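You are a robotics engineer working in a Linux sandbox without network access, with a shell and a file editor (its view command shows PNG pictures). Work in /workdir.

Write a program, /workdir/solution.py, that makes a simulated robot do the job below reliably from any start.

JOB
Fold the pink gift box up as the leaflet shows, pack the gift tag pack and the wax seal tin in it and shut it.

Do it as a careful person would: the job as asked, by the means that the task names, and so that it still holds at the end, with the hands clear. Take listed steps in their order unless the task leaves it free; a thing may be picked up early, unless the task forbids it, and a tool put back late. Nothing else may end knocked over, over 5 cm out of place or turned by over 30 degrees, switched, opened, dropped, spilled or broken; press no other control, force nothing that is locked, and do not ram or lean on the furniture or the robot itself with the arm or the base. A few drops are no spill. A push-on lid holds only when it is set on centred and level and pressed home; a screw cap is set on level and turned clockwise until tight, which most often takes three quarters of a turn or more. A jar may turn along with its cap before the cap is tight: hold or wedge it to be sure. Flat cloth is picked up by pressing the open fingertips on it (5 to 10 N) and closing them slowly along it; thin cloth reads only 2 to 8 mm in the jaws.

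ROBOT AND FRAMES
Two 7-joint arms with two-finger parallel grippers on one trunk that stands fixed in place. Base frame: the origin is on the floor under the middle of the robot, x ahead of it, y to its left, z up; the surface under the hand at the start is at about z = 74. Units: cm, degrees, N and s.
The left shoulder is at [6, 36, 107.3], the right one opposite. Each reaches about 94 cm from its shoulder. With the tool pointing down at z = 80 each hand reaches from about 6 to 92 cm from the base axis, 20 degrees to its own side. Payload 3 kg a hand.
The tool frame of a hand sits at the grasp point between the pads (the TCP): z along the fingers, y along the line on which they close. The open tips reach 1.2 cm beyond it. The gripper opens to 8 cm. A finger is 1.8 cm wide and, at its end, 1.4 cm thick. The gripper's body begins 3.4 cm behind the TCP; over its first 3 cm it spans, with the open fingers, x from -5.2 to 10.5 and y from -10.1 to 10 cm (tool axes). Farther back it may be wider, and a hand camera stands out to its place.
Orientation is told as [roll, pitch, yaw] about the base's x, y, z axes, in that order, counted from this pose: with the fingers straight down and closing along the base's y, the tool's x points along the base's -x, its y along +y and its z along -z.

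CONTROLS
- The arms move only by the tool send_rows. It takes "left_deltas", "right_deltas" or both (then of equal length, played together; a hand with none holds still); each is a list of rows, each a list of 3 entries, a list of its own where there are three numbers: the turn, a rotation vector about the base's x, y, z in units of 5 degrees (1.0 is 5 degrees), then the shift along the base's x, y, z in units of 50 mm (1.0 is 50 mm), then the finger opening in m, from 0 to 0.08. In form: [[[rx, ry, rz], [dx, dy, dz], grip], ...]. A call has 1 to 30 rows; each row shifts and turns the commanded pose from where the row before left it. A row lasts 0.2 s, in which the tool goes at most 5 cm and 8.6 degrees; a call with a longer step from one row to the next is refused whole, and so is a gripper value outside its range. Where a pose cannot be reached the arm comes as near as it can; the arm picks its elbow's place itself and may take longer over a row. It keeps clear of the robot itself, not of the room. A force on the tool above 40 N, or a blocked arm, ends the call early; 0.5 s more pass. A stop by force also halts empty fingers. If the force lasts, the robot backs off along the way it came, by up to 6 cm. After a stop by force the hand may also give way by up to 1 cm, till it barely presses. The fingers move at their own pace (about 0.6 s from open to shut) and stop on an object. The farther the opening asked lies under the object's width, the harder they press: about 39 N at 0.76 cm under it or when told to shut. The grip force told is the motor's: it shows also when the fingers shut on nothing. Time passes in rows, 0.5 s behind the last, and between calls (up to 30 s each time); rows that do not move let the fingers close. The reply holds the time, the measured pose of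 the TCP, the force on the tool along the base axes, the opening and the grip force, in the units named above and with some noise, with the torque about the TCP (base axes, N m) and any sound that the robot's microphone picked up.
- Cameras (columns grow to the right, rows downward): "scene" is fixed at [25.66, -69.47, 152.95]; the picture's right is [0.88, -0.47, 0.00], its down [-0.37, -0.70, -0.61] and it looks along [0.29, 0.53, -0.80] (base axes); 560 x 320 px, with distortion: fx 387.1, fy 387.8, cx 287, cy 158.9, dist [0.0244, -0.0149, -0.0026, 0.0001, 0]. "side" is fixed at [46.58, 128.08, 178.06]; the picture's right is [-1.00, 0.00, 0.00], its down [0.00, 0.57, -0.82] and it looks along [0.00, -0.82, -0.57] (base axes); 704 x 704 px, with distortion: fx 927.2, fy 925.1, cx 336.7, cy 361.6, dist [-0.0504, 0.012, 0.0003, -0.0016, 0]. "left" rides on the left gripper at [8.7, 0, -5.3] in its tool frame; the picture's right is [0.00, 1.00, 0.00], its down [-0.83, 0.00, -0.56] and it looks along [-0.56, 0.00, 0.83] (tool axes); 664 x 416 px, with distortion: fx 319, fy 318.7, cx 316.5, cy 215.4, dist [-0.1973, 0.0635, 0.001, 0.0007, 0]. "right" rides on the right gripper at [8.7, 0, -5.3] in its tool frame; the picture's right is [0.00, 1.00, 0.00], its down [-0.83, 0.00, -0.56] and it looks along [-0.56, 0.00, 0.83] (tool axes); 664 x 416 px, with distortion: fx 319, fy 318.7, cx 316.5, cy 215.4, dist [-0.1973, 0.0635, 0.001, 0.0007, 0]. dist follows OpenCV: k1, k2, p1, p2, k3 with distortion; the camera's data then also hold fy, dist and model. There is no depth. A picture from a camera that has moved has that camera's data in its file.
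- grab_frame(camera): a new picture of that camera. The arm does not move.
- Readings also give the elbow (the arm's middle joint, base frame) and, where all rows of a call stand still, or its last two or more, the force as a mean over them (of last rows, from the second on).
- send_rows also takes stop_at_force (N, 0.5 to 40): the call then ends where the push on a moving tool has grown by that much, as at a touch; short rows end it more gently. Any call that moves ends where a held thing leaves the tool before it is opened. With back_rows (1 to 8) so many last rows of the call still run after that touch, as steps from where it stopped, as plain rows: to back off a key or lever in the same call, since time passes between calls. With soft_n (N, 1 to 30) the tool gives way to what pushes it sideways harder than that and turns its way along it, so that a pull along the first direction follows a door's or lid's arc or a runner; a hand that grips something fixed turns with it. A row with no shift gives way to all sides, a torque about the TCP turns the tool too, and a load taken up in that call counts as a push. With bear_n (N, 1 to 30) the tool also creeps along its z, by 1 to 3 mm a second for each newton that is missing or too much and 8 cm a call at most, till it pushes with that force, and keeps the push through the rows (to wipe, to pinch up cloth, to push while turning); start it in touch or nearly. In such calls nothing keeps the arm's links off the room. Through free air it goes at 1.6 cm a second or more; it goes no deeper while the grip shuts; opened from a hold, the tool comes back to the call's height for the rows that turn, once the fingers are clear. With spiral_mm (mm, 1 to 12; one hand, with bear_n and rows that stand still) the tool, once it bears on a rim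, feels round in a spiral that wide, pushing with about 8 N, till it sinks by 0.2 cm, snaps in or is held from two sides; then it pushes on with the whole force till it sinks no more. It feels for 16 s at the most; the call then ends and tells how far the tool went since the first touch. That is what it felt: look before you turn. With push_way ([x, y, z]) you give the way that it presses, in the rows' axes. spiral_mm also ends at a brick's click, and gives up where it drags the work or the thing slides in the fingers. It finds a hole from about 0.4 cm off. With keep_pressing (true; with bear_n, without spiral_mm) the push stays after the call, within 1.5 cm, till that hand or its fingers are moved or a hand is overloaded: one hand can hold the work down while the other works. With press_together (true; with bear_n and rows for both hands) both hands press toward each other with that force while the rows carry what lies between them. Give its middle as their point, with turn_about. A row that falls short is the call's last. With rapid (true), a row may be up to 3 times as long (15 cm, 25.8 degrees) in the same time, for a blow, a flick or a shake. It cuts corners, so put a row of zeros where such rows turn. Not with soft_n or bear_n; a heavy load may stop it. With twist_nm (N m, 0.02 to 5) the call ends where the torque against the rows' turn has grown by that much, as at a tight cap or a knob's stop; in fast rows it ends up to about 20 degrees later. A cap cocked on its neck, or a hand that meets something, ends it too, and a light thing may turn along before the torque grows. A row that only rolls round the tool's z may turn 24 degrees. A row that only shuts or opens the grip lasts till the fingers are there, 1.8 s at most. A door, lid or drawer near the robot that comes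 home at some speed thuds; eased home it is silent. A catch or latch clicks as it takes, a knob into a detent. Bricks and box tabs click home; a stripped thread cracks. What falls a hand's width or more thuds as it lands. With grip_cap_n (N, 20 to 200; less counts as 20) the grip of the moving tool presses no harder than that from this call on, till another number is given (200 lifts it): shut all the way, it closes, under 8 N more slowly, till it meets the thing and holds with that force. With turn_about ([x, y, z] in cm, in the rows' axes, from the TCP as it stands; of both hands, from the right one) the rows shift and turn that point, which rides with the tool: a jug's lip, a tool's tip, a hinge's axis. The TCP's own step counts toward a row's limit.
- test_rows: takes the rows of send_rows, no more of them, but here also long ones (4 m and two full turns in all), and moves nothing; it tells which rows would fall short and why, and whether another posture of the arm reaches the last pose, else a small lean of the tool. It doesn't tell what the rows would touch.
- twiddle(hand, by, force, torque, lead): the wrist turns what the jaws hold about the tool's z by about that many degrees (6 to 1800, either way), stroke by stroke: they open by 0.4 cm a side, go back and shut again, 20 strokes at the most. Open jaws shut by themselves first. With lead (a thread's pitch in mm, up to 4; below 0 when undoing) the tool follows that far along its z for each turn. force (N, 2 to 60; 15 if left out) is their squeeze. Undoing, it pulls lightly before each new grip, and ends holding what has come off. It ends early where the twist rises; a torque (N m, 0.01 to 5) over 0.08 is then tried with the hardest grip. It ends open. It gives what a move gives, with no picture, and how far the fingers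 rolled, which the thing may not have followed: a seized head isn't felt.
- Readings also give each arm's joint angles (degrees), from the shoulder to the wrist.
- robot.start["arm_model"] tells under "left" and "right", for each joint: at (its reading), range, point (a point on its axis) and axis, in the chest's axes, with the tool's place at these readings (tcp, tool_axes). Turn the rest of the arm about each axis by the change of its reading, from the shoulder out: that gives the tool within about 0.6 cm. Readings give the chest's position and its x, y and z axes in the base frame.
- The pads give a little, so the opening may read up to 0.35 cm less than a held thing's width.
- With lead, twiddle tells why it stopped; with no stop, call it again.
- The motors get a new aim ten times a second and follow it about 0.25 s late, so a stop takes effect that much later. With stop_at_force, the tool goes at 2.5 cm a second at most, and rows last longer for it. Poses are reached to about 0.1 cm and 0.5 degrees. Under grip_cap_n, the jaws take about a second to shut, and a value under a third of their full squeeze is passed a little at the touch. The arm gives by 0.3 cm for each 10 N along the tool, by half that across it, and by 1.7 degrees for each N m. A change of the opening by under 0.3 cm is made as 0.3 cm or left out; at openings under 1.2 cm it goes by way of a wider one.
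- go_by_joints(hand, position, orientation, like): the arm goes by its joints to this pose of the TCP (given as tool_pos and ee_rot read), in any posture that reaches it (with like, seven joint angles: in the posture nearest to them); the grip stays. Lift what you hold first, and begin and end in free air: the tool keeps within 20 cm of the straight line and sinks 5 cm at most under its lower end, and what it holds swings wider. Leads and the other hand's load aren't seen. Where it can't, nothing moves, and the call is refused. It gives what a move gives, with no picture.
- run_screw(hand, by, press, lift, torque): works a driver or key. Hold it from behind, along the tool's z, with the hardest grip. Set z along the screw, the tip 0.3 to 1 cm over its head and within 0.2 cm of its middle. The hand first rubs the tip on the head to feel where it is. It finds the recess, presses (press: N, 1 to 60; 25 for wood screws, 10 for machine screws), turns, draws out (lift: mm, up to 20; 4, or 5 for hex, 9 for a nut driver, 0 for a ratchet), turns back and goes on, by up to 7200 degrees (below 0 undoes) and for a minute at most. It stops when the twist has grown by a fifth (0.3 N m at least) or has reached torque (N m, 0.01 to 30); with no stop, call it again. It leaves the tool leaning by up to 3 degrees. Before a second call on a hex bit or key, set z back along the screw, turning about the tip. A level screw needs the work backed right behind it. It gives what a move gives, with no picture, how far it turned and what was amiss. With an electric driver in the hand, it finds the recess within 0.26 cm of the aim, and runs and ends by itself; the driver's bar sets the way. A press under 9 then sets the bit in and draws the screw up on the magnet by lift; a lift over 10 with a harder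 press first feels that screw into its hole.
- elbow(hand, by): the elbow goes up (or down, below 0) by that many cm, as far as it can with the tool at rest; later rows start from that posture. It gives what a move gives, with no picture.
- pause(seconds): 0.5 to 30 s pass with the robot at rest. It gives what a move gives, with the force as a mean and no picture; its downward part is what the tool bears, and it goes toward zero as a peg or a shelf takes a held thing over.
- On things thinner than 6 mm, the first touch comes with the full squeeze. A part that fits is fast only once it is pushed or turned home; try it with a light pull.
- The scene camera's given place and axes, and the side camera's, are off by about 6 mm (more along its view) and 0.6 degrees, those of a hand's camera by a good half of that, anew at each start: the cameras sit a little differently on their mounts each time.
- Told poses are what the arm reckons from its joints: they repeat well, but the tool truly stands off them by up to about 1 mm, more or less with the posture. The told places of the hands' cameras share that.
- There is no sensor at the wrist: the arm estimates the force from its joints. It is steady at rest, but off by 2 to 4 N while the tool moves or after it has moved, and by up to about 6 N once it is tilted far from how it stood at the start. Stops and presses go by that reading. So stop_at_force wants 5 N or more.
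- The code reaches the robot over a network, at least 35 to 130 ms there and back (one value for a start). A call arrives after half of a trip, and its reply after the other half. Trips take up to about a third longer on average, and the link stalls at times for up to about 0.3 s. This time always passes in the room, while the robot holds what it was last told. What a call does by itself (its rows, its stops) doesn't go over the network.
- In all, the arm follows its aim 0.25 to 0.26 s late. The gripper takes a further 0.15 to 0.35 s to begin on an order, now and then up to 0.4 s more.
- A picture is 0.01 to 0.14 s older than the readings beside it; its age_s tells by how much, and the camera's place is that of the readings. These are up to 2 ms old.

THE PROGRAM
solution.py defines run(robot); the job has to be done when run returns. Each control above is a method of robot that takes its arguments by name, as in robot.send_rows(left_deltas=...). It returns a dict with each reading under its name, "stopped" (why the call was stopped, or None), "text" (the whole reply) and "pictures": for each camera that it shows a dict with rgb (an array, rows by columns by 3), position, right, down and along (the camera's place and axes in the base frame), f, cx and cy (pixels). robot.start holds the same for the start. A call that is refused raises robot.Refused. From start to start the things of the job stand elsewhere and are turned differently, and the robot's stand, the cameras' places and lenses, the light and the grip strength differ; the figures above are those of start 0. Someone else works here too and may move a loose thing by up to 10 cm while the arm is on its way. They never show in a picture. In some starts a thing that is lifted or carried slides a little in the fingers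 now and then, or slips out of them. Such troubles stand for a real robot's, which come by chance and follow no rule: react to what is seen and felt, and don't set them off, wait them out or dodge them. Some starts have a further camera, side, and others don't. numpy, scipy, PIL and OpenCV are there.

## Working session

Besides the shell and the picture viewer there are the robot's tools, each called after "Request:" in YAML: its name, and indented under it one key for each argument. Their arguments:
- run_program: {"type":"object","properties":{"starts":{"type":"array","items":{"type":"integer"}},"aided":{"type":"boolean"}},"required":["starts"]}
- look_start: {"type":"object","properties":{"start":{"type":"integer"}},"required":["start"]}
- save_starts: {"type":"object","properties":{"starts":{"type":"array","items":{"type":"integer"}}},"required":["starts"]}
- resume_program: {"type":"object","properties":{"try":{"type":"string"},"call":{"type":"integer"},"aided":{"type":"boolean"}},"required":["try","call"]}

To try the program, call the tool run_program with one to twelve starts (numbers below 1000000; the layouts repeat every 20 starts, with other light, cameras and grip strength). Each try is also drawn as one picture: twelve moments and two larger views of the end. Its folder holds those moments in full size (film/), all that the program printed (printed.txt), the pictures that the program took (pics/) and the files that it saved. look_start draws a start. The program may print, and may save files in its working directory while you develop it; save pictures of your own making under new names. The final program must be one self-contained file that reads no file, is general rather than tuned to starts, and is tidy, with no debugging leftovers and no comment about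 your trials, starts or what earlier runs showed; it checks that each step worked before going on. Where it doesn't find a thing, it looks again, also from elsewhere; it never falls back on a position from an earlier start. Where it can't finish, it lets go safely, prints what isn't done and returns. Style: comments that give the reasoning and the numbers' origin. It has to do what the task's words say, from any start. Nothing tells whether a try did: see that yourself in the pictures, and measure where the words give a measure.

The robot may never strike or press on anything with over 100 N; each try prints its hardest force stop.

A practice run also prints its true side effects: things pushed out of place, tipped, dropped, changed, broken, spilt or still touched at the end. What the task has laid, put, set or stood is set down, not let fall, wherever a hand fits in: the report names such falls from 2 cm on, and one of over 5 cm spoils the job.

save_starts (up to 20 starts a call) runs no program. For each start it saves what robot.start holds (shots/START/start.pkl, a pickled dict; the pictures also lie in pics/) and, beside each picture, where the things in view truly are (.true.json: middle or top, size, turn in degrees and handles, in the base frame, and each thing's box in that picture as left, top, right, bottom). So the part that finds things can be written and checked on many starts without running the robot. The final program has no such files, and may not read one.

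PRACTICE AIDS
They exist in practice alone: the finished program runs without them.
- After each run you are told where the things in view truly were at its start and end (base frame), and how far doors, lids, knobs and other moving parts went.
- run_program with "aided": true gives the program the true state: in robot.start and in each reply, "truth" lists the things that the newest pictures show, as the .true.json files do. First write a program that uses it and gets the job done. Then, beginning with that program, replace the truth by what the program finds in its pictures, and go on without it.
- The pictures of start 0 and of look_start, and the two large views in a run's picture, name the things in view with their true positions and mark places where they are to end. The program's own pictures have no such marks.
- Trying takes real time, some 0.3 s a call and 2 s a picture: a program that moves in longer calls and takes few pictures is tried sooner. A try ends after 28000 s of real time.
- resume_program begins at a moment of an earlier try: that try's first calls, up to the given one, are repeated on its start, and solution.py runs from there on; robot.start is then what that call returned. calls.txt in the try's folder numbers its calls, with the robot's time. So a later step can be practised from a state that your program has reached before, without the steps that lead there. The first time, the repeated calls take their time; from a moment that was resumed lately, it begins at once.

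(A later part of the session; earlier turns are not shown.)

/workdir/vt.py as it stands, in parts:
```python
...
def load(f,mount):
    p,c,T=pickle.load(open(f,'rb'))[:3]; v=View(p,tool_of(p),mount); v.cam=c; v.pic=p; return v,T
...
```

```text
truly, at the end (base frame, cm): pink gift box middle [43.3, 17.7, 74.1], turned -179.0 degrees; gift tag pack middle [43.3, 14.5, 75.1], turned 90.0 degrees; pink gift box lid middle [43.3, 17.0, 78.4], turned to 93.6 degrees (shut 90.0, open 0.0); pink gift box right lid wing middle [35.7, 17.1, 76.7], turned to 92.3 degrees (shut 90.0, open 0.0); pink gift box right side middle [35.1, 17.6, 76.3], turned to 89.2 degrees (shut 90.0, open 0.0); pink gift box wall top middle [43.1, 25.1, 78.5], turned to 78.5 degrees (shut 90.0, open 0.0); pink gift box right front ear middle [37.7, 25.0, 76.3], turned to 89.5 degrees (shut 90.0, open 0.0); pink gift box right back ear middle [37.7, 10.3, 76.3], turned to 89.5 degrees (shut 90.0, open 0.0); pink gift box lid flap middle [43.2, 24.3, 76.5], turned to 85.9 degrees (shut 90.0, open 0.0); pink gift box inner wall middle [43.2, 24.7, 76.5], turned to 100.3 degrees (shut 90.0, open 0.0); pink gift box front wall middle [43.1, 25.4, 76.3], turned to 89.4 degrees (shut 90.0, open 0.0); pink gift box back wall middle [43.5, 10.0, 76.3], turned to 87.1 degrees (shut 90.0, open 0.0); pink gift box left lid wing middle [50.9, 17.5, 76.7], turned to 92.5 degrees (shut 90.0, open 0.0); pink gift box left front ear middle [48.6, 25.2, 76.3], turned to 89.5 degrees (shut 90.0, open 0.0); pink gift box left back ear middle [49.2, 10.5, 76.3], turned to 89.3 degrees (shut 90.0, open 0.0); pink gift box left side middle [51.5, 17.9, 76.3], turned to 89.4 degrees (shut 90.0, open 0.0)
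truly, parts that move: pink gift box left back ear turns from 90 (shut) to 0 (open) degrees: 0 at the start, -49.4 to 156.9 on the way, 89.3 at the end; pink gift box left lid wing turns from 90 (shut) to 0 (open) degrees: 0 at the start, 0 to 162.6 on the way, 92.5 at the end; pink gift box left side turns from 90 (shut) to 0 (open) degrees: 0 at the start, 0 to 152 on the way, 89.4 at the end; pink gift box lid turns from 90 (shut) to 0 (open) degrees: 0 at the start, -0.3 to 93.6 on the way, 93.6 at the end; pink gift box back wall turns from 90 (shut) to 0 (open) degrees: -0 at the start, -0.7 to 90.6 on the way, 87.1 at the end; pink gift box lid flap turns from 90 (shut) to 0 (open) degrees: 0 at the start, -0.1 to 124.5 on the way, 85.9 at the end; pink gift box left front ear turns from 90 (shut) to 0 (open) degrees: -0 at the start, -49.5 to 157.3 on the way, 89.5 at the end; pink gift box right lid wing turns from 90 (shut) to 0 (open) degrees: 0 at the start, -0.1 to 162.3 on the way, 92.3 at the end
packing the wax seal tin: stopped in row 4 (left hand): the held thing left the tool
The box is folded, packed and shut.

start 246: the program ran to its end; ended at 676 s after 374 calls; force stops 0; side effects: none; picture: runs/115_start246/film.png
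truly, at the start (base frame, cm): pink gift box middle [51.6, -13.3, 74.1], turned 155.0 degrees; gift tag pack middle [41.9, 16.3, 74.8], turned -102.0 degrees; pink gift box inside top [51.5, -13.4, 74.3], turned 155.0 degrees; wax seal tin middle [59.3, 20.2, 74.8], turned -105.0 degrees; pink gift box left side middle [60.9, -17.6, 74.1], turned to 0.0 degrees (shut 90.0, open 0.0); pink gift box left back ear middle [56.8, -26.4, 74.1], turned to 0.0 degrees (shut 90.0, open 0.0); pink gift box left front ear middle [65.1, -8.5, 74.1], turned to -0.0 degrees (shut 90.0, open 0.0); pink gift box back wall middle [47.5, -22.2, 74.1], turned to -0.0 degrees (shut 90.0, open 0.0); pink gift box front wall middle [55.7, -4.3, 74.1], turned to -0.0 degrees (shut 90.0, open 0.0); pink gift box wall top middle [56.7, -2.1, 74.1], turned to -0.0 degrees (shut 90.0, open 0.0); pink gift box inner wall middle [57.8, 0.1, 74.1], turned to 0.0 degrees (shut 90.0, open 0.0); pink gift box left lid wing middle [51.9, -34.8, 74.1], turned to 0.0 degrees (shut 90.0, open 0.0); pink gift box right side middle [42.2, -8.9, 74.1], turned to 0.0 degrees (shut 90.0, open 0.0); pink gift box lid middle [43.6, -30.6, 74.1], turned to 0.0 degrees (shut 90.0, open 0.0); pink gift box right back ear middle [38.1, -17.8, 74.1], turned to 0.0 degrees (shut 90.0, open 0.0); pink gift box right front ear middle [46.4, 0.2, 74.1], turned to -0.0 degrees (shut 90.0, open 0.0)
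truly, at the end (base frame, cm): pink gift box middle [47.2, 17.6, 74.1], turned -179.0 degrees; gift tag pack middle [47.4, 14.3, 75.1], turned -90.0 degrees; pink gift box inside top [47.2, 17.4, 74.3], turned -179.0 degrees; wax seal tin middle [47.2, 20.5, 75.1], turned -150.0 degrees; pink gift box lid middle [47.3, 16.9, 78.3], turned to 93.8 degrees (shut 90.0, open 0.0); pink gift box right lid wing middle [39.6, 17.0, 76.7], turned to 90.9 degrees (shut 90.0, open 0.0); pink gift box right side middle [39.1, 17.5, 76.3], turned to 89.3 degrees (shut 90.0, open 0.0); pink gift box wall top middle [47.2, 24.9, 78.5], turned to 77.8 degrees (shut 90.0, open 0.0); pink gift box right back ear middle [41.6, 10.2, 76.3], turned to 89.4 degrees (shut 90.0, open 0.0); pink gift box right front ear middle [41.7, 24.9, 76.3], turned to 89.5 degrees (shut 90.0, open 0.0); pink gift box lid flap middle [47.2, 24.1, 76.5], turned to 85.7 degrees (shut 90.0, open 0.0); pink gift box inner wall middle [47.2, 24.6, 76.5], turned to 101.0 degrees (shut 90.0, open 0.0); pink gift box back wall middle [47.3, 9.8, 76.3], turned to 87.1 degrees (shut 90.0, open 0.0); pink gift box front wall middle [47.2, 25.3, 76.3], turned to 89.5 degrees (shut 90.0, open 0.0); pink gift box left lid wing middle [54.9, 17.2, 76.7], turned to 92.6 degrees (shut 90.0, open 0.0); pink gift box left front ear middle [52.6, 25.0, 76.3], turned to 89.5 degrees (shut 90.0, open 0.0)
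truly, parts that move: pink gift box left side turns from 90 (shut) to 0 (open) degrees: 0 at the start, 0 to 149.8 on the way, 89.4 at the end; pink gift box left back ear turns from 90 (shut) to 0 (open) degrees: 0 at the start, -40.8 to 156.1 on the way, 89.3 at the end; pink gift box left front ear turns from 90 (shut) to 0 (open) degrees: -0 at the start, -40.8 to 155.9 on the way, 89.5 at the end; pink gift box back wall turns from 90 (shut) to 0 (open) degrees: -0 at the start, -0.7 to 90.6 on the way, 87.1 at the end; pink gift box front wall turns from 90 (shut) to 0 (open) degrees: -0 at the start, -0 to 90.9 on the way, 89.5 at the end; pink gift box wall top turns from 90 (shut) to 0 (open) degrees: -0 at the start, -0 to 80.8 on the way, 77.8 at the end; pink gift box inner wall turns from 90 (shut) to 0 (open) degrees: 0 at the start, 0 to 129.6 on the way, 101 at the end; pink gift box left lid wing turns from 90 (shut) to 0 (open) degrees: 0 at the start, 0 to 163.2 on the way, 92.6 at the end
packing the gift tag pack: a finger met something on its way down to the gift tag pack
The box is folded, packed and shut.

start 247: the program ran to its end; ended at 710 s after 375 calls; force stops 0; side effects: none; picture: runs/115_start247/film.png
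truly, at the start (base frame, cm): pink gift box middle [42.8, -18.6, 74.1], turned 158.0 degrees; gift tag pack middle [37.2, 13.9, 74.8], turned 80.0 degrees; pink gift box inside top [42.8, -18.7, 74.3], turned 158.0 degrees; wax seal tin middle [50.8, 11.3, 74.8], turned -96.0 degrees; iron type holder middle [64.0, 4.0, 75.0], turned -90.0 degrees; pink gift box left back ear middle [48.8, -31.5, 74.1], turned to 0.0 degrees (shut 90.0, open 0.0); pink gift box back wall middle [39.2, -27.7, 74.1], turned to -0.0 degrees (shut 90.0, open 0.0); pink gift box left lid wing middle [44.3, -40.1, 74.1], turned to 0.0 degrees (shut 90.0, open 0.0); pink gift box lid middle [35.7, -36.3, 74.1], turned to 0.0 degrees (shut 90.0, open 0.0); pink gift box left side middle [52.4, -22.4, 74.1], turned to 0.0 degrees (shut 90.0, open 0.0); pink gift box inner wall middle [48.3, -4.9, 74.1], turned to 0.0 degrees (shut 90.0, open 0.0); pink gift box wall top middle [47.4, -7.2, 74.1], turned to -0.0 degrees (shut 90.0, open 0.0); pink gift box right back ear middle [29.7, -23.8, 74.1], turned to 0.0 degrees (shut 90.0, open 0.0); pink gift box right lid wing middle [27.0, -33.1, 74.1], turned to 0.0 degrees (shut 90.0, open 0.0); pink gift box lid flap middle [32.4, -44.5, 74.1], turned to 0.0 degrees (shut 90.0, open 0.0); pink gift box front wall middle [46.5, -9.5, 74.1], turned to -0.0 degrees (shut 90.0, open 0.0)
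truly, at the end (base frame, cm): pink gift box middle [43.2, 18.0, 74.1], turned -180.0 degrees; gift tag pack middle [43.2, 14.8, 75.1], turned 91.0 degrees; pink gift box inside top [43.2, 17.9, 74.3], turned -180.0 degrees; wax seal tin middle [43.3, 21.0, 75.1], turned -140.0 degrees; pink gift box lid middle [43.2, 17.3, 78.3], turned to 93.7 degrees (shut 90.0, open 0.0); pink gift box right lid wing middle [35.6, 17.6, 76.7], turned to 92.6 degrees (shut 90.0, open 0.0); pink gift box right side middle [35.1, 18.0, 76.3], turned to 89.2 degrees (shut 90.0, open 0.0); pink gift box wall top middle [43.2, 25.4, 78.5], turned to 77.7 degrees (shut 90.0, open 0.0); pink gift box right back ear middle [37.5, 10.7, 76.3], turned to 89.3 degrees (shut 90.0, open 0.0); pink gift box right front ear middle [37.8, 25.4, 76.3], turned to 89.5 degrees (shut 90.0, open 0.0); pink gift box lid flap middle [43.2, 24.5, 76.5], turned to 85.9 degrees (shut 90.0, open 0.0); pink gift box inner wall middle [43.2, 25.0, 76.5], turned to 101.1 degrees (shut 90.0, open 0.0); pink gift box back wall middle [43.3, 10.3, 76.3], turned to 87.1 degrees (shut 90.0, open 0.0); pink gift box front wall middle [43.2, 25.7, 76.3], turned to 89.5 degrees (shut 90.0, open 0.0); pink gift box left lid wing middle [50.9, 17.6, 76.7], turned to 93.1 degrees (shut 90.0, open 0.0); pink gift box left front ear middle [48.7, 25.4, 76.3], turned to 89.5 degrees (shut 90.0, open 0.0)
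truly, parts that move: pink gift box left back ear turns from 90 (shut) to 0 (open) degrees: 0 at the start, -44.6 to 157.3 on the way, 88.9 at the end; pink gift box back wall turns from 90 (shut) to 0 (open) degrees: -0 at the start, -0.7 to 90.6 on the way, 87.1 at the end; pink gift box left lid wing turns from 90 (shut) to 0 (open) degrees: 0 at the start, 0 to 163.2 on the way, 93.1 at the end; pink gift box lid turns from 90 (shut) to 0 (open) degrees: 0 at the start, -0.4 to 93.7 on the way, 93.7 at the end; pink gift box left side turns from 90 (shut) to 0 (open) degrees: 0 at the start, 0 to 150.7 on the way, 89.2 at the end; pink gift box inner wall turns from 90 (shut) to 0 (open) degrees: 0 at the start, 0 to 132.2 on the way, 101.1 at the end; pink gift box wall top turns from 90 (shut) to 0 (open) degrees: -0 at the start, -0 to 80.3 on the way, 77.7 at the end; pink gift box right back ear turns from 90 (shut) to 0 (open) degrees: 0 at the start, -53.8 to 156.6 on the way, 89.3 at the end
The box is folded, packed and shut.

start 248: the program ran to its end; ended at 678 s after 361 calls; force stops 0; side effects: none; picture: runs/115_start248/film.png
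truly, at the start (base frame, cm): pink gift box middle [44.4, -26.2, 74.1], turned -112.0 degrees; gift tag pack middle [38.7, 4.5, 74.8], turned 169.0 degrees; pink gift box inside top [44.6, -26.3, 74.3], turned -112.0 degrees; wax seal tin middle [51.9, 3.9, 74.8], turned -116.0 degrees; pink gift box right lid wing middle [58.9, -42.1, 74.1], turned to 0.0 degrees (shut 90.0, open 0.0); pink gift box right back ear middle [49.6, -39.4, 74.1], turned to 0.0 degrees (shut 90.0, open 0.0); pink gift box lid middle [62.2, -33.4, 74.1], turned to 0.0 degrees (shut 90.0, open 0.0); pink gift box back wall middle [53.5, -29.9, 74.1], turned to -0.0 degrees (shut 90.0, open 0.0); pink gift box lid flap middle [70.4, -36.6, 74.1], turned to 0.0 degrees (shut 90.0, open 0.0); pink gift box right side middle [40.6, -35.8, 74.1], turned to 0.0 degrees (shut 90.0, open 0.0); roller handle middle [64.0, -56.1, 76.5], turned -90.0 degrees; pink gift box left lid wing middle [65.9, -24.8, 74.1], turned to 0.0 degrees (shut 90.0, open 0.0); pink gift box left back ear middle [57.3, -20.3, 74.1], turned to 0.0 degrees (shut 90.0, open 0.0); iron type holder middle [64.0, -6.0, 75.0], turned -90.0 degrees; gift box leaflet middle [83.9, -28.8, 87.3], turned -91.0 degrees; pink gift box right front ear middle [31.3, -32.1, 74.1], turned to -0.0 degrees (shut 90.0, open 0.0)
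truly, at the end (base frame, cm): pink gift box middle [43.5, 17.9, 74.1], turned -180.0 degrees; pink gift box lid middle [43.5, 17.2, 78.4], turned to 93.5 degrees (shut 90.0, open 0.0); pink gift box right lid wing middle [35.9, 17.4, 76.7], turned to 92.4 degrees (shut 90.0, open 0.0); pink gift box right side middle [35.4, 17.9, 76.3], turned to 89.2 degrees (shut 90.0, open 0.0); pink gift box wall top middle [43.5, 25.3, 78.5], turned to 78.4 degrees (shut 90.0, open 0.0); pink gift box right back ear middle [37.8, 10.5, 76.3], turned to 89.3 degrees (shut 90.0, open 0.0); pink gift box right front ear middle [38.0, 25.2, 76.3], turned to 89.5 degrees (shut 90.0, open 0.0); pink gift box lid flap middle [43.5, 24.4, 76.6], turned to 86.0 degrees (shut 90.0, open 0.0); pink gift box inner wall middle [43.5, 24.9, 76.5], turned to 100.5 degrees (shut 90.0, open 0.0); pink gift box back wall middle [43.6, 10.1, 76.3], turned to 87.1 degrees (shut 90.0, open 0.0); pink gift box front wall middle [43.5, 25.6, 76.3], turned to 89.5 degrees (shut 90.0, open 0.0); pink gift box left lid wing middle [51.2, 17.5, 76.7], turned to 93.0 degrees (shut 90.0, open 0.0); pink gift box left front ear middle [49.0, 25.3, 76.3], turned to 89.5 degrees (shut 90.0, open 0.0); pink gift box left back ear middle [49.3, 10.6, 76.3], turned to 89.3 degrees (shut 90.0, open 0.0); pink gift box left side middle [51.7, 17.9, 76.3], turned to 89.6 degrees (shut 90.0, open 0.0); iron type holder middle [64.0, -6.0, 75.0], turned -90.0 degrees
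truly, parts that move: pink gift box right lid wing turns from 90 (shut) to 0 (open) degrees: 0 at the start, 0 to 162.3 on the way, 92.4 at the end; pink gift box right back ear turns from 90 (shut) to 0 (open) degrees: 0 at the start, -58 to 156.5 on the way, 89.3 at the end; pink gift box lid turns from 90 (shut) to 0 (open) degrees: 0 at the start, -0.3 to 93.5 on the way, 93.5 at the end; pink gift box back wall turns from 90 (shut) to 0 (open) degrees: -0 at the start, -0.6 to 90.6 on the way, 87.1 at the end; pink gift box lid flap turns from 90 (shut) to 0 (open) degrees: 0 at the start, -0.1 to 121.5 on the way, 86 at the end; pink gift box right side turns from 90 (shut) to 0 (open) degrees: 0 at the start, -0.1 to 154.3 on the way, 89.2 at the end; pink gift box left lid wing turns from 90 (shut) to 0 (open) degrees: 0 at the start, 0 to 163.6 on the way, 93 at the end; pink gift box left back ear turns from 90 (shut) to 0 (open) degrees: 0 at the start, -41.7 to 156.2 on the way, 89.3 at the end
The box is folded, packed and shut.

start 249: the program ran to its end; ended at 699 s after 372 calls; force stops 0; side effects: none; picture: runs/115_start249/film.png
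truly, at the start (base frame, cm): pink gift box middle [47.7, -13.7, 74.1], turned -176.0 degrees; gift tag pack middle [35.3, 15.5, 74.8], turned 158.0 degrees; pink gift box inside top [47.7, -13.9, 74.3], turned -176.0 degrees; wax seal tin middle [52.0, 14.3, 74.8], turned -109.0 degrees; pink gift box left back ear middle [58.6, -22.8, 74.1], turned to 0.0 degrees (shut 90.0, open 0.0); pink gift box left side middle [58.0, -13.0, 74.1], turned to 0.0 degrees (shut 90.0, open 0.0); gift box leaflet middle [81.7, -21.7, 87.3], turned -91.0 degrees; pink gift box back wall middle [48.3, -23.5, 74.1], turned to -0.0 degrees (shut 90.0, open 0.0); pink gift box left lid wing middle [58.3, -32.4, 74.1], turned to 0.0 degrees (shut 90.0, open 0.0); pink gift box lid middle [49.0, -32.8, 74.1], turned to 0.0 degrees (shut 90.0, open 0.0); pink gift box left front ear middle [57.2, -3.0, 74.1], turned to -0.0 degrees (shut 90.0, open 0.0); pink gift box front wall middle [47.0, -3.9, 74.1], turned to -0.0 degrees (shut 90.0, open 0.0); pink gift box inner wall middle [46.6, 1.0, 74.1], turned to 0.0 degrees (shut 90.0, open 0.0); pink gift box right back ear middle [38.1, -24.2, 74.1], turned to 0.0 degrees (shut 90.0, open 0.0); pink gift box wall top middle [46.8, -1.4, 74.1], turned to -0.0 degrees (shut 90.0, open 0.0); pink gift box right side middle [37.4, -14.4, 74.1], turned to 0.0 degrees (shut 90.0, open 0.0)
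truly, at the end (base frame, cm): pink gift box middle [43.4, 18.2, 74.1], turned -178.0 degrees; gift tag pack middle [43.7, 14.9, 75.1], turned -89.0 degrees; pink gift box inside top [43.4, 18.0, 74.3], turned -178.0 degrees; wax seal tin middle [43.4, 21.3, 75.1], turned -152.0 degrees; pink gift box lid middle [43.4, 17.5, 78.4], turned to 93.3 degrees (shut 90.0, open 0.0); pink gift box right lid wing middle [35.8, 17.5, 76.8], turned to 91.6 degrees (shut 90.0, open 0.0); pink gift box right side middle [35.2, 18.0, 76.3], turned to 89.2 degrees (shut 90.0, open 0.0); pink gift box wall top middle [43.2, 25.6, 78.5], turned to 78.0 degrees (shut 90.0, open 0.0); pink gift box right back ear middle [37.9, 10.7, 76.3], turned to 89.4 degrees (shut 90.0, open 0.0); pink gift box right front ear middle [37.7, 25.4, 76.3], turned to 89.5 degrees (shut 90.0, open 0.0); pink gift box lid flap middle [43.2, 24.7, 76.6], turned to 86.3 degrees (shut 90.0, open 0.0); pink gift box inner wall middle [43.2, 25.2, 76.5], turned to 100.8 degrees (shut 90.0, open 0.0); pink gift box back wall middle [43.7, 10.4, 76.3], turned to 87.1 degrees (shut 90.0, open 0.0); pink gift box front wall middle [43.2, 25.9, 76.3], turned to 89.5 degrees (shut 90.0, open 0.0); pink gift box left lid wing middle [51.1, 18.0, 76.8], turned to 92.6 degrees (shut 90.0, open 0.0); pink gift box left front ear middle [48.6, 25.7, 76.3], turned to 89.6 degrees (shut 90.0, open 0.0)
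truly, parts that move: pink gift box left back ear turns from 90 (shut) to 0 (open) degrees: 0 at the start, -36.2 to 153.4 on the way, 86.6 at the end; pink gift box left side turns from 90 (shut) to 0 (open) degrees: 0 at the start, 0 to 148.6 on the way, 89.8 at the end; pink gift box back wall turns from 90 (shut) to 0 (open) degrees: -0 at the start, -0.7 to 90.6 on the way, 87.1 at the end; pink gift box left lid wing turns from 90 (shut) to 0 (open) degrees: 0 at the start, 0 to 162.9 on the way, 92.6 at the end; pink gift box lid turns from 90 (shut) to 0 (open) degrees: 0 at the start, -0.4 to 93.3 on the way, 93.3 at the end; pink gift box left front ear turns from 90 (shut) to 0 (open) degrees: -0 at the start, -36.3 to 157.2 on the way, 89.6 at the end; pink gift box front wall turns from 90 (shut) to 0 (open) degrees: -0 at the start, -0 to 90.9 on the way, 89.5 at the end; pink gift box inner wall turns from 90 (shut) to 0 (open) degrees: 0 at the start, 0 to 126.9 on the way, 100.8 at the end
The box is folded, packed and shut.
```

```bash
cd /workdir && ls runs/115_start248/pics | tail -12; ls runs/115_start242/ runs/115_start242/pics | head -40; head -40 runs/115_start242/calls.txt | cut -c1-220
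```

```text
361_left.json
361_left.png
371_left.json
371_left.png
374_left.json
374_left.png
383_left.json
383_left.png
403_left.json
403_left.png
406_left.json
406_left.png
runs/115_start242/:
calls.txt
film
film.png
pics
printed.txt
solution.py

runs/115_start242/pics:
000_left.json
000_left.png
000_right.json
000_right.png
000_scene.json
000_scene.png
000_side.json
000_side.png
006_left.json
006_left.png
007_right.json
007_right.png
011_left.json
011_left.png
013_left.json
013_left.png
016_left.json
016_left.png
021_left.json
021_left.png
028_left.json
028_left.png
032_left.json
032_left.png
043_left.json
043_left.png
047_left.json
047_left.png
058_left.json
058_left.png
063_left.json
1 1.3 s send_rows
2 2.6 s send_rows
3 5.6 s go_by_joints
4 8.9 s go_by_joints
5 9.0 s grab_frame
6 9.2 s grab_frame
7 13.2 s send_rows
8 15.2 s send_rows
9 15.2 s grab_frame
10 18.1 s send_rows
11 18.1 s grab_frame
12 20.6 s send_rows
13 20.7 s grab_frame
14 23.2 s send_rows
15 28.5 s send_rows
16 30.9 s send_rows
17 31.0 s grab_frame
18 34.3 s send_rows
19 35.4 s send_rows
20 37.1 s send_rows
21 37.9 s send_rows
22 38.6 s send_rows
23 38.7 s grab_frame
24 41.2 s send_rows
25 42.2 s send_rows
26 42.2 s grab_frame
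27 45.2 s send_rows
28 46.7 s send_rows
29 48.5 s send_rows
30 50.6 s send_rows
31 52.0 s send_rows
32 53.1 s send_rows
33 54.4 s send_rows
34 55.6 s send_rows
35 55.6 s grab_frame
36 58.2 s send_rows
37 60.8 s send_rows
38 60.8 s grab_frame
39 62.6 s send_rows
40 64.8 s send_rows
```

View /workdir/runs/115_start248/film.png

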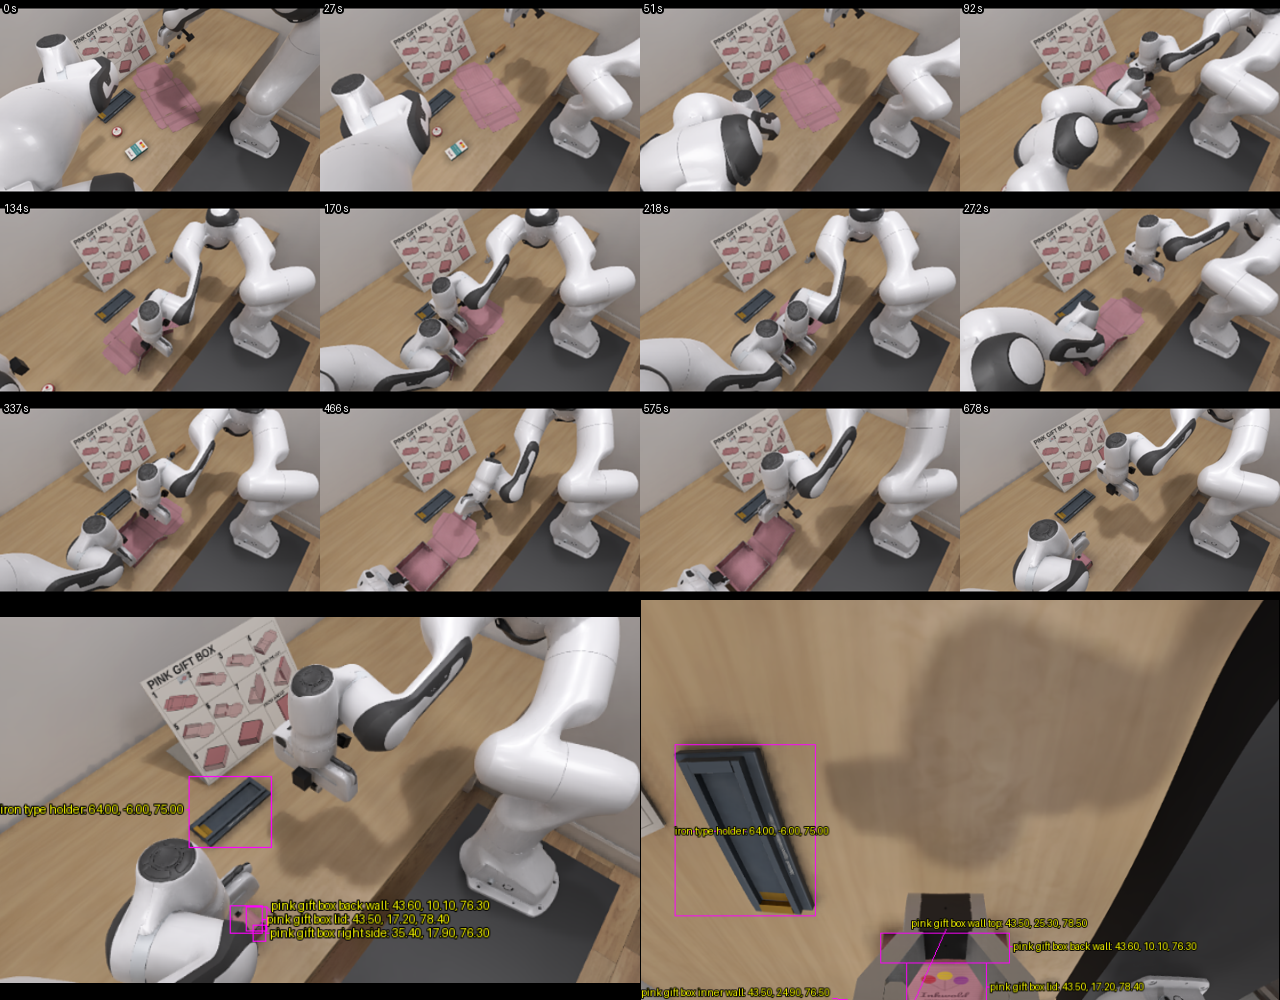

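```bash
cd /workdir && cat mont.py | head -30; python mont.py 115_start248 pics/383_left,pics/403_left,pics/406_left - 0.6 3; sed -n 1,400p runs/115_start242/printed.txt | head
```

```text
import sys,cv2,numpy as np,glob
run=glob.glob(f'/workdir/runs/{sys.argv[1]}*')[0]; names=sys.argv[2].split(','); 
crop=list(map(int,sys.argv[3].split(','))) if len(sys.argv)>3 and sys.argv[3]!='-' else None; sc=float(sys.argv[4]) if len(sys.argv)>4 else 1; cols=int(sys.argv[5]) if len(sys.argv)>5 else 2
ims=[]
for n in names:
    i=cv2.imread(f'{run}/{n}.png')
    if crop: i=i[crop[1]:crop[3],crop[0]:crop[2]]
    i=cv2.resize(i,None,fx=sc,fy=sc,interpolation=cv2.INTER_CUBIC); cv2.putText(i,n,(4,14),0,.5,(255,255,255),2); cv2.putText(i,n,(4,14),0,.5,(0,0,0),1); ims.append(i)
H=max(i.shape[0] for i in ims); W=max(i.shape[1] for i in ims)
ims=[cv2.copyMakeBorder(i,0,H-i.shape[0],0,W-i.shape[1],0) for i in ims]
while len(ims)%cols: ims.append(np.zeros_like(ims[0]))
cv2.imwrite('/workdir/tmp/o.png',np.vstack([np.hstack(ims[k:k+cols]) for k in range(0,len(ims),cols)]))
setting the gift tag pack aside: stopped in row 1 (left hand): the force on the tool passed its limit at 40 N (the readings are from after the stop)
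The box is folded, packed and shut.
```

View /workdir/tmp/o.png

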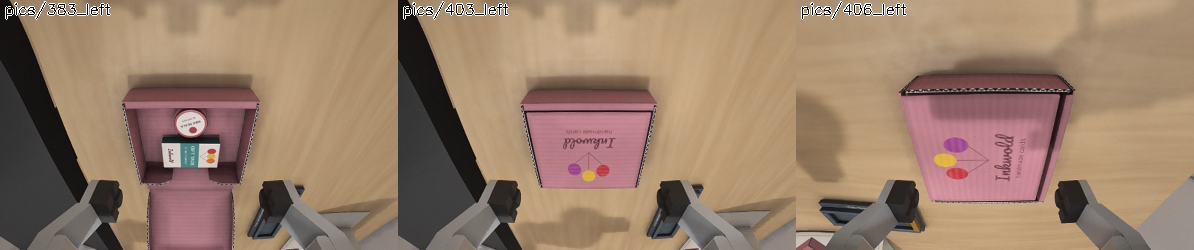

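```bash
cd /workdir && python mont.py 115_start242 pics/021_left,pics/028_left,pics/032_left,pics/006_left - 0.9 2; python - <<'E'
import json
for n in ('021','028','032'):
    print(n,json.load(open(f'/workdir/runs/115_start242/pics/{n}_left.json'))['position'])
E
```

```text
021 [27.06, 19.66, 90.47]
028 [26.91, 19.72, 92.72]
032 [31.19, 26.46, 90.51]
```

View /workdir/tmp/o.png

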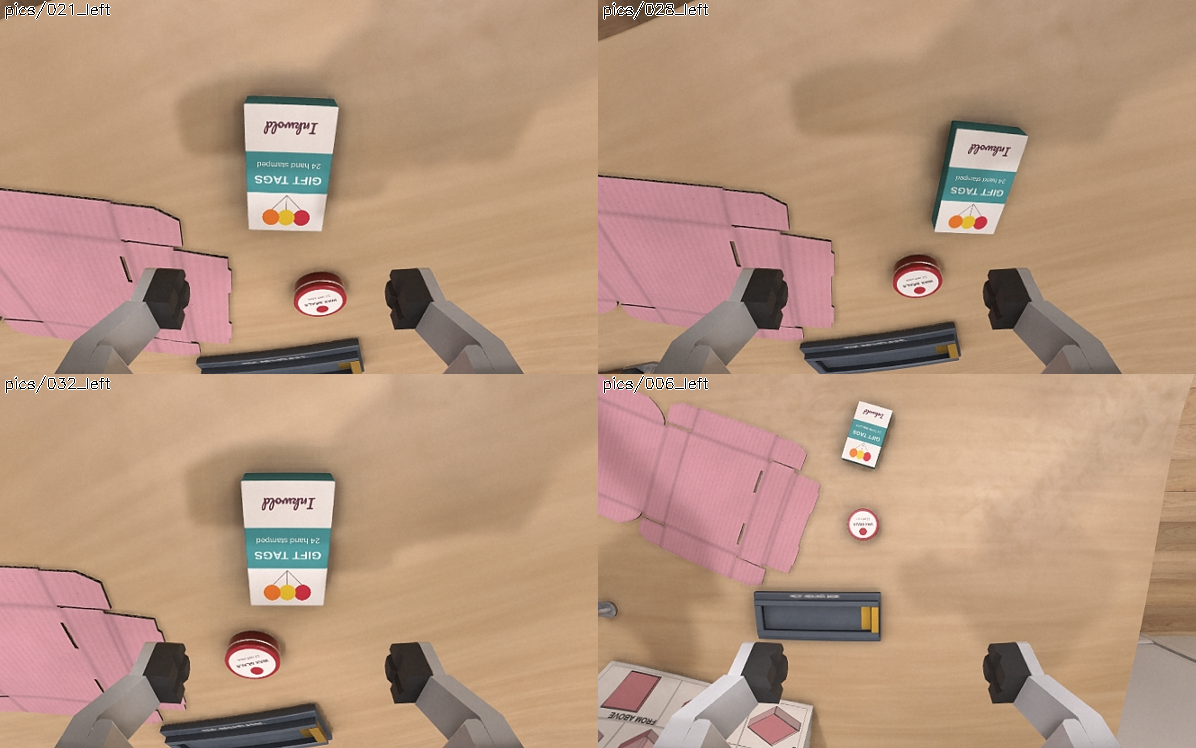

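Request:
run_program:
  starts: [250,251,252,253,254,255,256,257,258,259]

```text
start 250: the program ran to its end; ended at 718 s after 386 calls; force stops 0; side effects: none; picture: runs/116_start250/film.png
truly, at the start (base frame, cm): pink gift box middle [47.9, -16.4, 74.1], turned 6.0 degrees; gift tag pack middle [35.7, 18.3, 74.8], turned -59.0 degrees; pink gift box inside top [47.9, -16.2, 74.3], turned 6.0 degrees; wax seal tin middle [51.1, 20.1, 74.8], turned -77.0 degrees; pink gift box lid flap middle [44.9, 11.4, 74.1], turned to 0.0 degrees (shut 90.0, open 0.0); iron type holder middle [64.0, 9.0, 75.0], turned -90.0 degrees; pink gift box right lid wing middle [55.1, 3.9, 74.1], turned to 0.0 degrees (shut 90.0, open 0.0); pink gift box lid middle [45.9, 2.6, 74.1], turned to 0.0 degrees (shut 90.0, open 0.0); pink gift box inner wall middle [49.5, -31.1, 74.1], turned to 0.0 degrees (shut 90.0, open 0.0); pink gift box right front ear middle [59.2, -25.2, 74.1], turned to -0.0 degrees (shut 90.0, open 0.0); pink gift box wall top middle [49.2, -28.6, 74.1], turned to -0.0 degrees (shut 90.0, open 0.0); roller handle middle [64.0, -41.1, 76.5], turned -90.0 degrees; pink gift box front wall middle [49.0, -26.2, 74.1], turned to -0.0 degrees (shut 90.0, open 0.0); pink gift box left lid wing middle [36.5, 1.9, 74.1], turned to 0.0 degrees (shut 90.0, open 0.0); pink gift box right side middle [58.2, -15.3, 74.1], turned to 0.0 degrees (shut 90.0, open 0.0); pink gift box left front ear middle [38.7, -27.5, 74.1], turned to -0.0 degrees (shut 90.0, open 0.0)
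truly, at the end (base frame, cm): pink gift box middle [43.5, 18.1, 74.1], turned -180.0 degrees; gift tag pack middle [43.7, 15.0, 75.1], turned -91.0 degrees; pink gift box inside top [43.5, 17.9, 74.3], turned -180.0 degrees; wax seal tin middle [43.5, 21.1, 75.1], turned -121.0 degrees; pink gift box lid middle [43.5, 17.4, 78.4], turned to 93.1 degrees (shut 90.0, open 0.0); pink gift box right lid wing middle [35.8, 17.6, 76.8], turned to 92.4 degrees (shut 90.0, open 0.0); pink gift box right side middle [35.3, 18.1, 76.3], turned to 89.1 degrees (shut 90.0, open 0.0); pink gift box wall top middle [43.4, 25.4, 78.5], turned to 78.5 degrees (shut 90.0, open 0.0); pink gift box right back ear middle [37.8, 10.7, 76.3], turned to 89.3 degrees (shut 90.0, open 0.0); pink gift box right front ear middle [38.0, 25.4, 76.3], turned to 89.5 degrees (shut 90.0, open 0.0); pink gift box lid flap middle [43.4, 24.6, 76.7], turned to 86.4 degrees (shut 90.0, open 0.0); pink gift box inner wall middle [43.4, 25.1, 76.5], turned to 100.3 degrees (shut 90.0, open 0.0); pink gift box back wall middle [43.5, 10.3, 76.3], turned to 87.1 degrees (shut 90.0, open 0.0); pink gift box front wall middle [43.4, 25.8, 76.3], turned to 89.4 degrees (shut 90.0, open 0.0); pink gift box left lid wing middle [51.1, 17.7, 76.8], turned to 93.0 degrees (shut 90.0, open 0.0); pink gift box left front ear middle [48.9, 25.4, 76.3], turned to 89.5 degrees (shut 90.0, open 0.0)
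truly, parts that move: pink gift box lid flap turns from 90 (shut) to 0 (open) degrees: 0 at the start, -0.1 to 123.1 on the way, 86.4 at the end; pink gift box right lid wing turns from 90 (shut) to 0 (open) degrees: 0 at the start, 0 to 162.5 on the way, 92.4 at the end; pink gift box lid turns from 90 (shut) to 0 (open) degrees: 0 at the start, -0.5 to 93.1 on the way, 93.1 at the end; pink gift box inner wall turns from 90 (shut) to 0 (open) degrees: 0 at the start, 0 to 126.5 on the way, 100.3 at the end; pink gift box right front ear turns from 90 (shut) to 0 (open) degrees: -0 at the start, -54.2 to 157.5 on the way, 89.5 at the end; pink gift box wall top turns from 90 (shut) to 0 (open) degrees: -0 at the start, -0 to 80.3 on the way, 78.5 at the end; pink gift box front wall turns from 90 (shut) to 0 (open) degrees: -0 at the start, -0.1 to 90.8 on the way, 89.4 at the end; pink gift box left lid wing turns from 90 (shut) to 0 (open) degrees: 0 at the start, 0 to 163.3 on the way, 93 at the end
The box is folded, packed and shut.

start 251: the program ran to its end; ended at 652 s after 356 calls; force stops 0; side effects: none; picture: runs/116_start251/film.png
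truly, at the start (base frame, cm): pink gift box middle [53.0, -15.1, 74.1], turned 148.0 degrees; gift tag pack middle [37.9, 13.6, 74.8], turned -33.0 degrees; pink gift box inside top [52.9, -15.2, 74.3], turned 148.0 degrees; wax seal tin middle [50.8, 14.8, 74.8], turned -55.0 degrees; pink gift box back wall middle [47.8, -23.4, 74.1], turned to -0.0 degrees (shut 90.0, open 0.0); pink gift box lid middle [42.9, -31.3, 74.1], turned to 0.0 degrees (shut 90.0, open 0.0); pink gift box right back ear middle [39.1, -18.0, 74.1], turned to 0.0 degrees (shut 90.0, open 0.0); pink gift box right lid wing middle [34.9, -26.7, 74.1], turned to 0.0 degrees (shut 90.0, open 0.0); pink gift box left back ear middle [56.6, -28.8, 74.1], turned to 0.0 degrees (shut 90.0, open 0.0); pink gift box left lid wing middle [50.7, -36.5, 74.1], turned to 0.0 degrees (shut 90.0, open 0.0); pink gift box right side middle [44.2, -9.6, 74.1], turned to 0.0 degrees (shut 90.0, open 0.0); pink gift box lid flap middle [38.3, -38.9, 74.1], turned to 0.0 degrees (shut 90.0, open 0.0); pink gift box left side middle [61.8, -20.5, 74.1], turned to 0.0 degrees (shut 90.0, open 0.0); pink gift box front wall middle [58.1, -6.7, 74.1], turned to -0.0 degrees (shut 90.0, open 0.0); pink gift box right front ear middle [49.5, -1.1, 74.1], turned to -0.0 degrees (shut 90.0, open 0.0); pink gift box wall top middle [59.4, -4.6, 74.1], turned to -0.0 degrees (shut 90.0, open 0.0)
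truly, at the end (base frame, cm): pink gift box middle [47.2, 17.8, 74.1], turned -180.0 degrees; gift tag pack middle [46.9, 14.5, 75.1], turned 90.0 degrees; pink gift box inside top [47.2, 17.6, 74.3], turned -180.0 degrees; wax seal tin middle [47.2, 20.9, 75.1], turned -100.0 degrees; pink gift box lid middle [47.2, 17.1, 78.4], turned to 93.3 degrees (shut 90.0, open 0.0); pink gift box right lid wing middle [39.5, 17.3, 76.8], turned to 92.1 degrees (shut 90.0, open 0.0); pink gift box right side middle [39.0, 17.7, 76.3], turned to 89.2 degrees (shut 90.0, open 0.0); pink gift box wall top middle [47.2, 25.1, 78.5], turned to 78.8 degrees (shut 90.0, open 0.0); pink gift box right back ear middle [41.5, 10.4, 76.3], turned to 89.3 degrees (shut 90.0, open 0.0); pink gift box right front ear middle [41.7, 25.1, 76.3], turned to 89.5 degrees (shut 90.0, open 0.0); pink gift box lid flap middle [47.2, 24.3, 76.6], turned to 86.2 degrees (shut 90.0, open 0.0); pink gift box inner wall middle [47.2, 24.8, 76.5], turned to 100.1 degrees (shut 90.0, open 0.0); pink gift box back wall middle [47.2, 10.0, 76.3], turned to 87.2 degrees (shut 90.0, open 0.0); pink gift box front wall middle [47.2, 25.5, 76.3], turned to 89.4 degrees (shut 90.0, open 0.0); pink gift box left lid wing middle [54.8, 17.4, 76.8], turned to 91.9 degrees (shut 90.0, open 0.0); pink gift box left front ear middle [52.6, 25.1, 76.3], turned to 89.5 degrees (shut 90.0, open 0.0)
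truly, parts that move: pink gift box back wall turns from 90 (shut) to 0 (open) degrees: -0 at the start, -0.6 to 90.6 on the way, 87.2 at the end; pink gift box lid turns from 90 (shut) to 0 (open) degrees: 0 at the start, -0.3 to 93.3 on the way, 93.3 at the end; pink gift box right back ear turns from 90 (shut) to 0 (open) degrees: 0 at the start, -52.4 to 154.7 on the way, 89.3 at the end; pink gift box right lid wing turns from 90 (shut) to 0 (open) degrees: 0 at the start, 0 to 162.1 on the way, 92.1 at the end; pink gift box left back ear turns from 90 (shut) to 0 (open) degrees: 0 at the start, -46.6 to 158.7 on the way, 88.9 at the end; pink gift box left lid wing turns from 90 (shut) to 0 (open) degrees: 0 at the start, 0 to 162 on the way, 91.9 at the end; pink gift box right side turns from 90 (shut) to 0 (open) degrees: 0 at the start, 0 to 152.7 on the way, 89.2 at the end; pink gift box lid flap turns from 90 (shut) to 0 (open) degrees: 0 at the start, 0 to 124.2 on the way, 86.2 at the end
The box is folded, packed and shut.

start 252: the program ran to its end; ended at 691 s after 388 calls; force stops 1, the hardest at 40 N; side effects: none; picture: runs/116_start252/film.png
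truly, at the start (base frame, cm): pink gift box middle [42.8, -27.9, 74.1], turned 164.0 degrees; gift tag pack middle [33.7, 8.2, 74.8], turned 85.0 degrees; pink gift box inside top [42.8, -28.1, 74.3], turned 164.0 degrees; wax seal tin middle [46.8, 4.0, 74.8], turned -109.0 degrees; pink gift box left back ear middle [50.1, -40.1, 74.1], turned to 0.0 degrees (shut 90.0, open 0.0); pink gift box left side middle [52.8, -30.7, 74.1], turned to 0.0 degrees (shut 90.0, open 0.0); pink gift box left lid wing middle [46.6, -49.2, 74.1], turned to 0.0 degrees (shut 90.0, open 0.0); pink gift box back wall middle [40.2, -37.4, 74.1], turned to -0.0 degrees (shut 90.0, open 0.0); iron type holder middle [64.0, -1.0, 75.0], turned -90.0 degrees; roller handle middle [64.0, -51.1, 76.5], turned -90.0 degrees; pink gift box lid middle [37.6, -46.4, 74.1], turned to 0.0 degrees (shut 90.0, open 0.0); pink gift box left front ear middle [55.4, -21.1, 74.1], turned to -0.0 degrees (shut 90.0, open 0.0); pink gift box inner wall middle [46.8, -13.7, 74.1], turned to 0.0 degrees (shut 90.0, open 0.0); pink gift box wall top middle [46.1, -16.1, 74.1], turned to -0.0 degrees (shut 90.0, open 0.0); pink gift box front wall middle [45.5, -18.5, 74.1], turned to -0.0 degrees (shut 90.0, open 0.0); pink gift box right back ear middle [30.3, -34.6, 74.1], turned to 0.0 degrees (shut 90.0, open 0.0)
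truly, at the end (base frame, cm): pink gift box middle [43.6, 17.9, 74.1], turned -179.0 degrees; gift tag pack middle [43.3, 14.6, 75.1], turned 90.0 degrees; pink gift box inside top [43.6, 17.7, 74.3], turned -179.0 degrees; wax seal tin middle [43.6, 20.9, 75.1], turned -153.0 degrees; pink gift box lid middle [43.6, 17.2, 78.4], turned to 93.5 degrees (shut 90.0, open 0.0); pink gift box right lid wing middle [36.0, 17.3, 76.7], turned to 92.1 degrees (shut 90.0, open 0.0); pink gift box right side middle [35.4, 17.8, 76.3], turned to 89.2 degrees (shut 90.0, open 0.0); pink gift box wall top middle [43.5, 25.2, 78.5], turned to 77.2 degrees (shut 90.0, open 0.0); pink gift box right back ear middle [37.9, 10.5, 76.3], turned to 89.3 degrees (shut 90.0, open 0.0); pink gift box right front ear middle [38.0, 25.1, 76.3], turned to 89.5 degrees (shut 90.0, open 0.0); pink gift box lid flap middle [43.5, 24.4, 76.6], turned to 86.0 degrees (shut 90.0, open 0.0); pink gift box inner wall middle [43.5, 24.8, 76.5], turned to 101.7 degrees (shut 90.0, open 0.0); pink gift box back wall middle [43.7, 10.1, 76.3], turned to 87.1 degrees (shut 90.0, open 0.0); pink gift box front wall middle [43.5, 25.5, 76.3], turned to 89.5 degrees (shut 90.0, open 0.0); pink gift box left lid wing middle [51.2, 17.5, 76.7], turned to 92.8 degrees (shut 90.0, open 0.0); pink gift box left front ear middle [49.0, 25.3, 76.3], turned to 89.6 degrees (shut 90.0, open 0.0)
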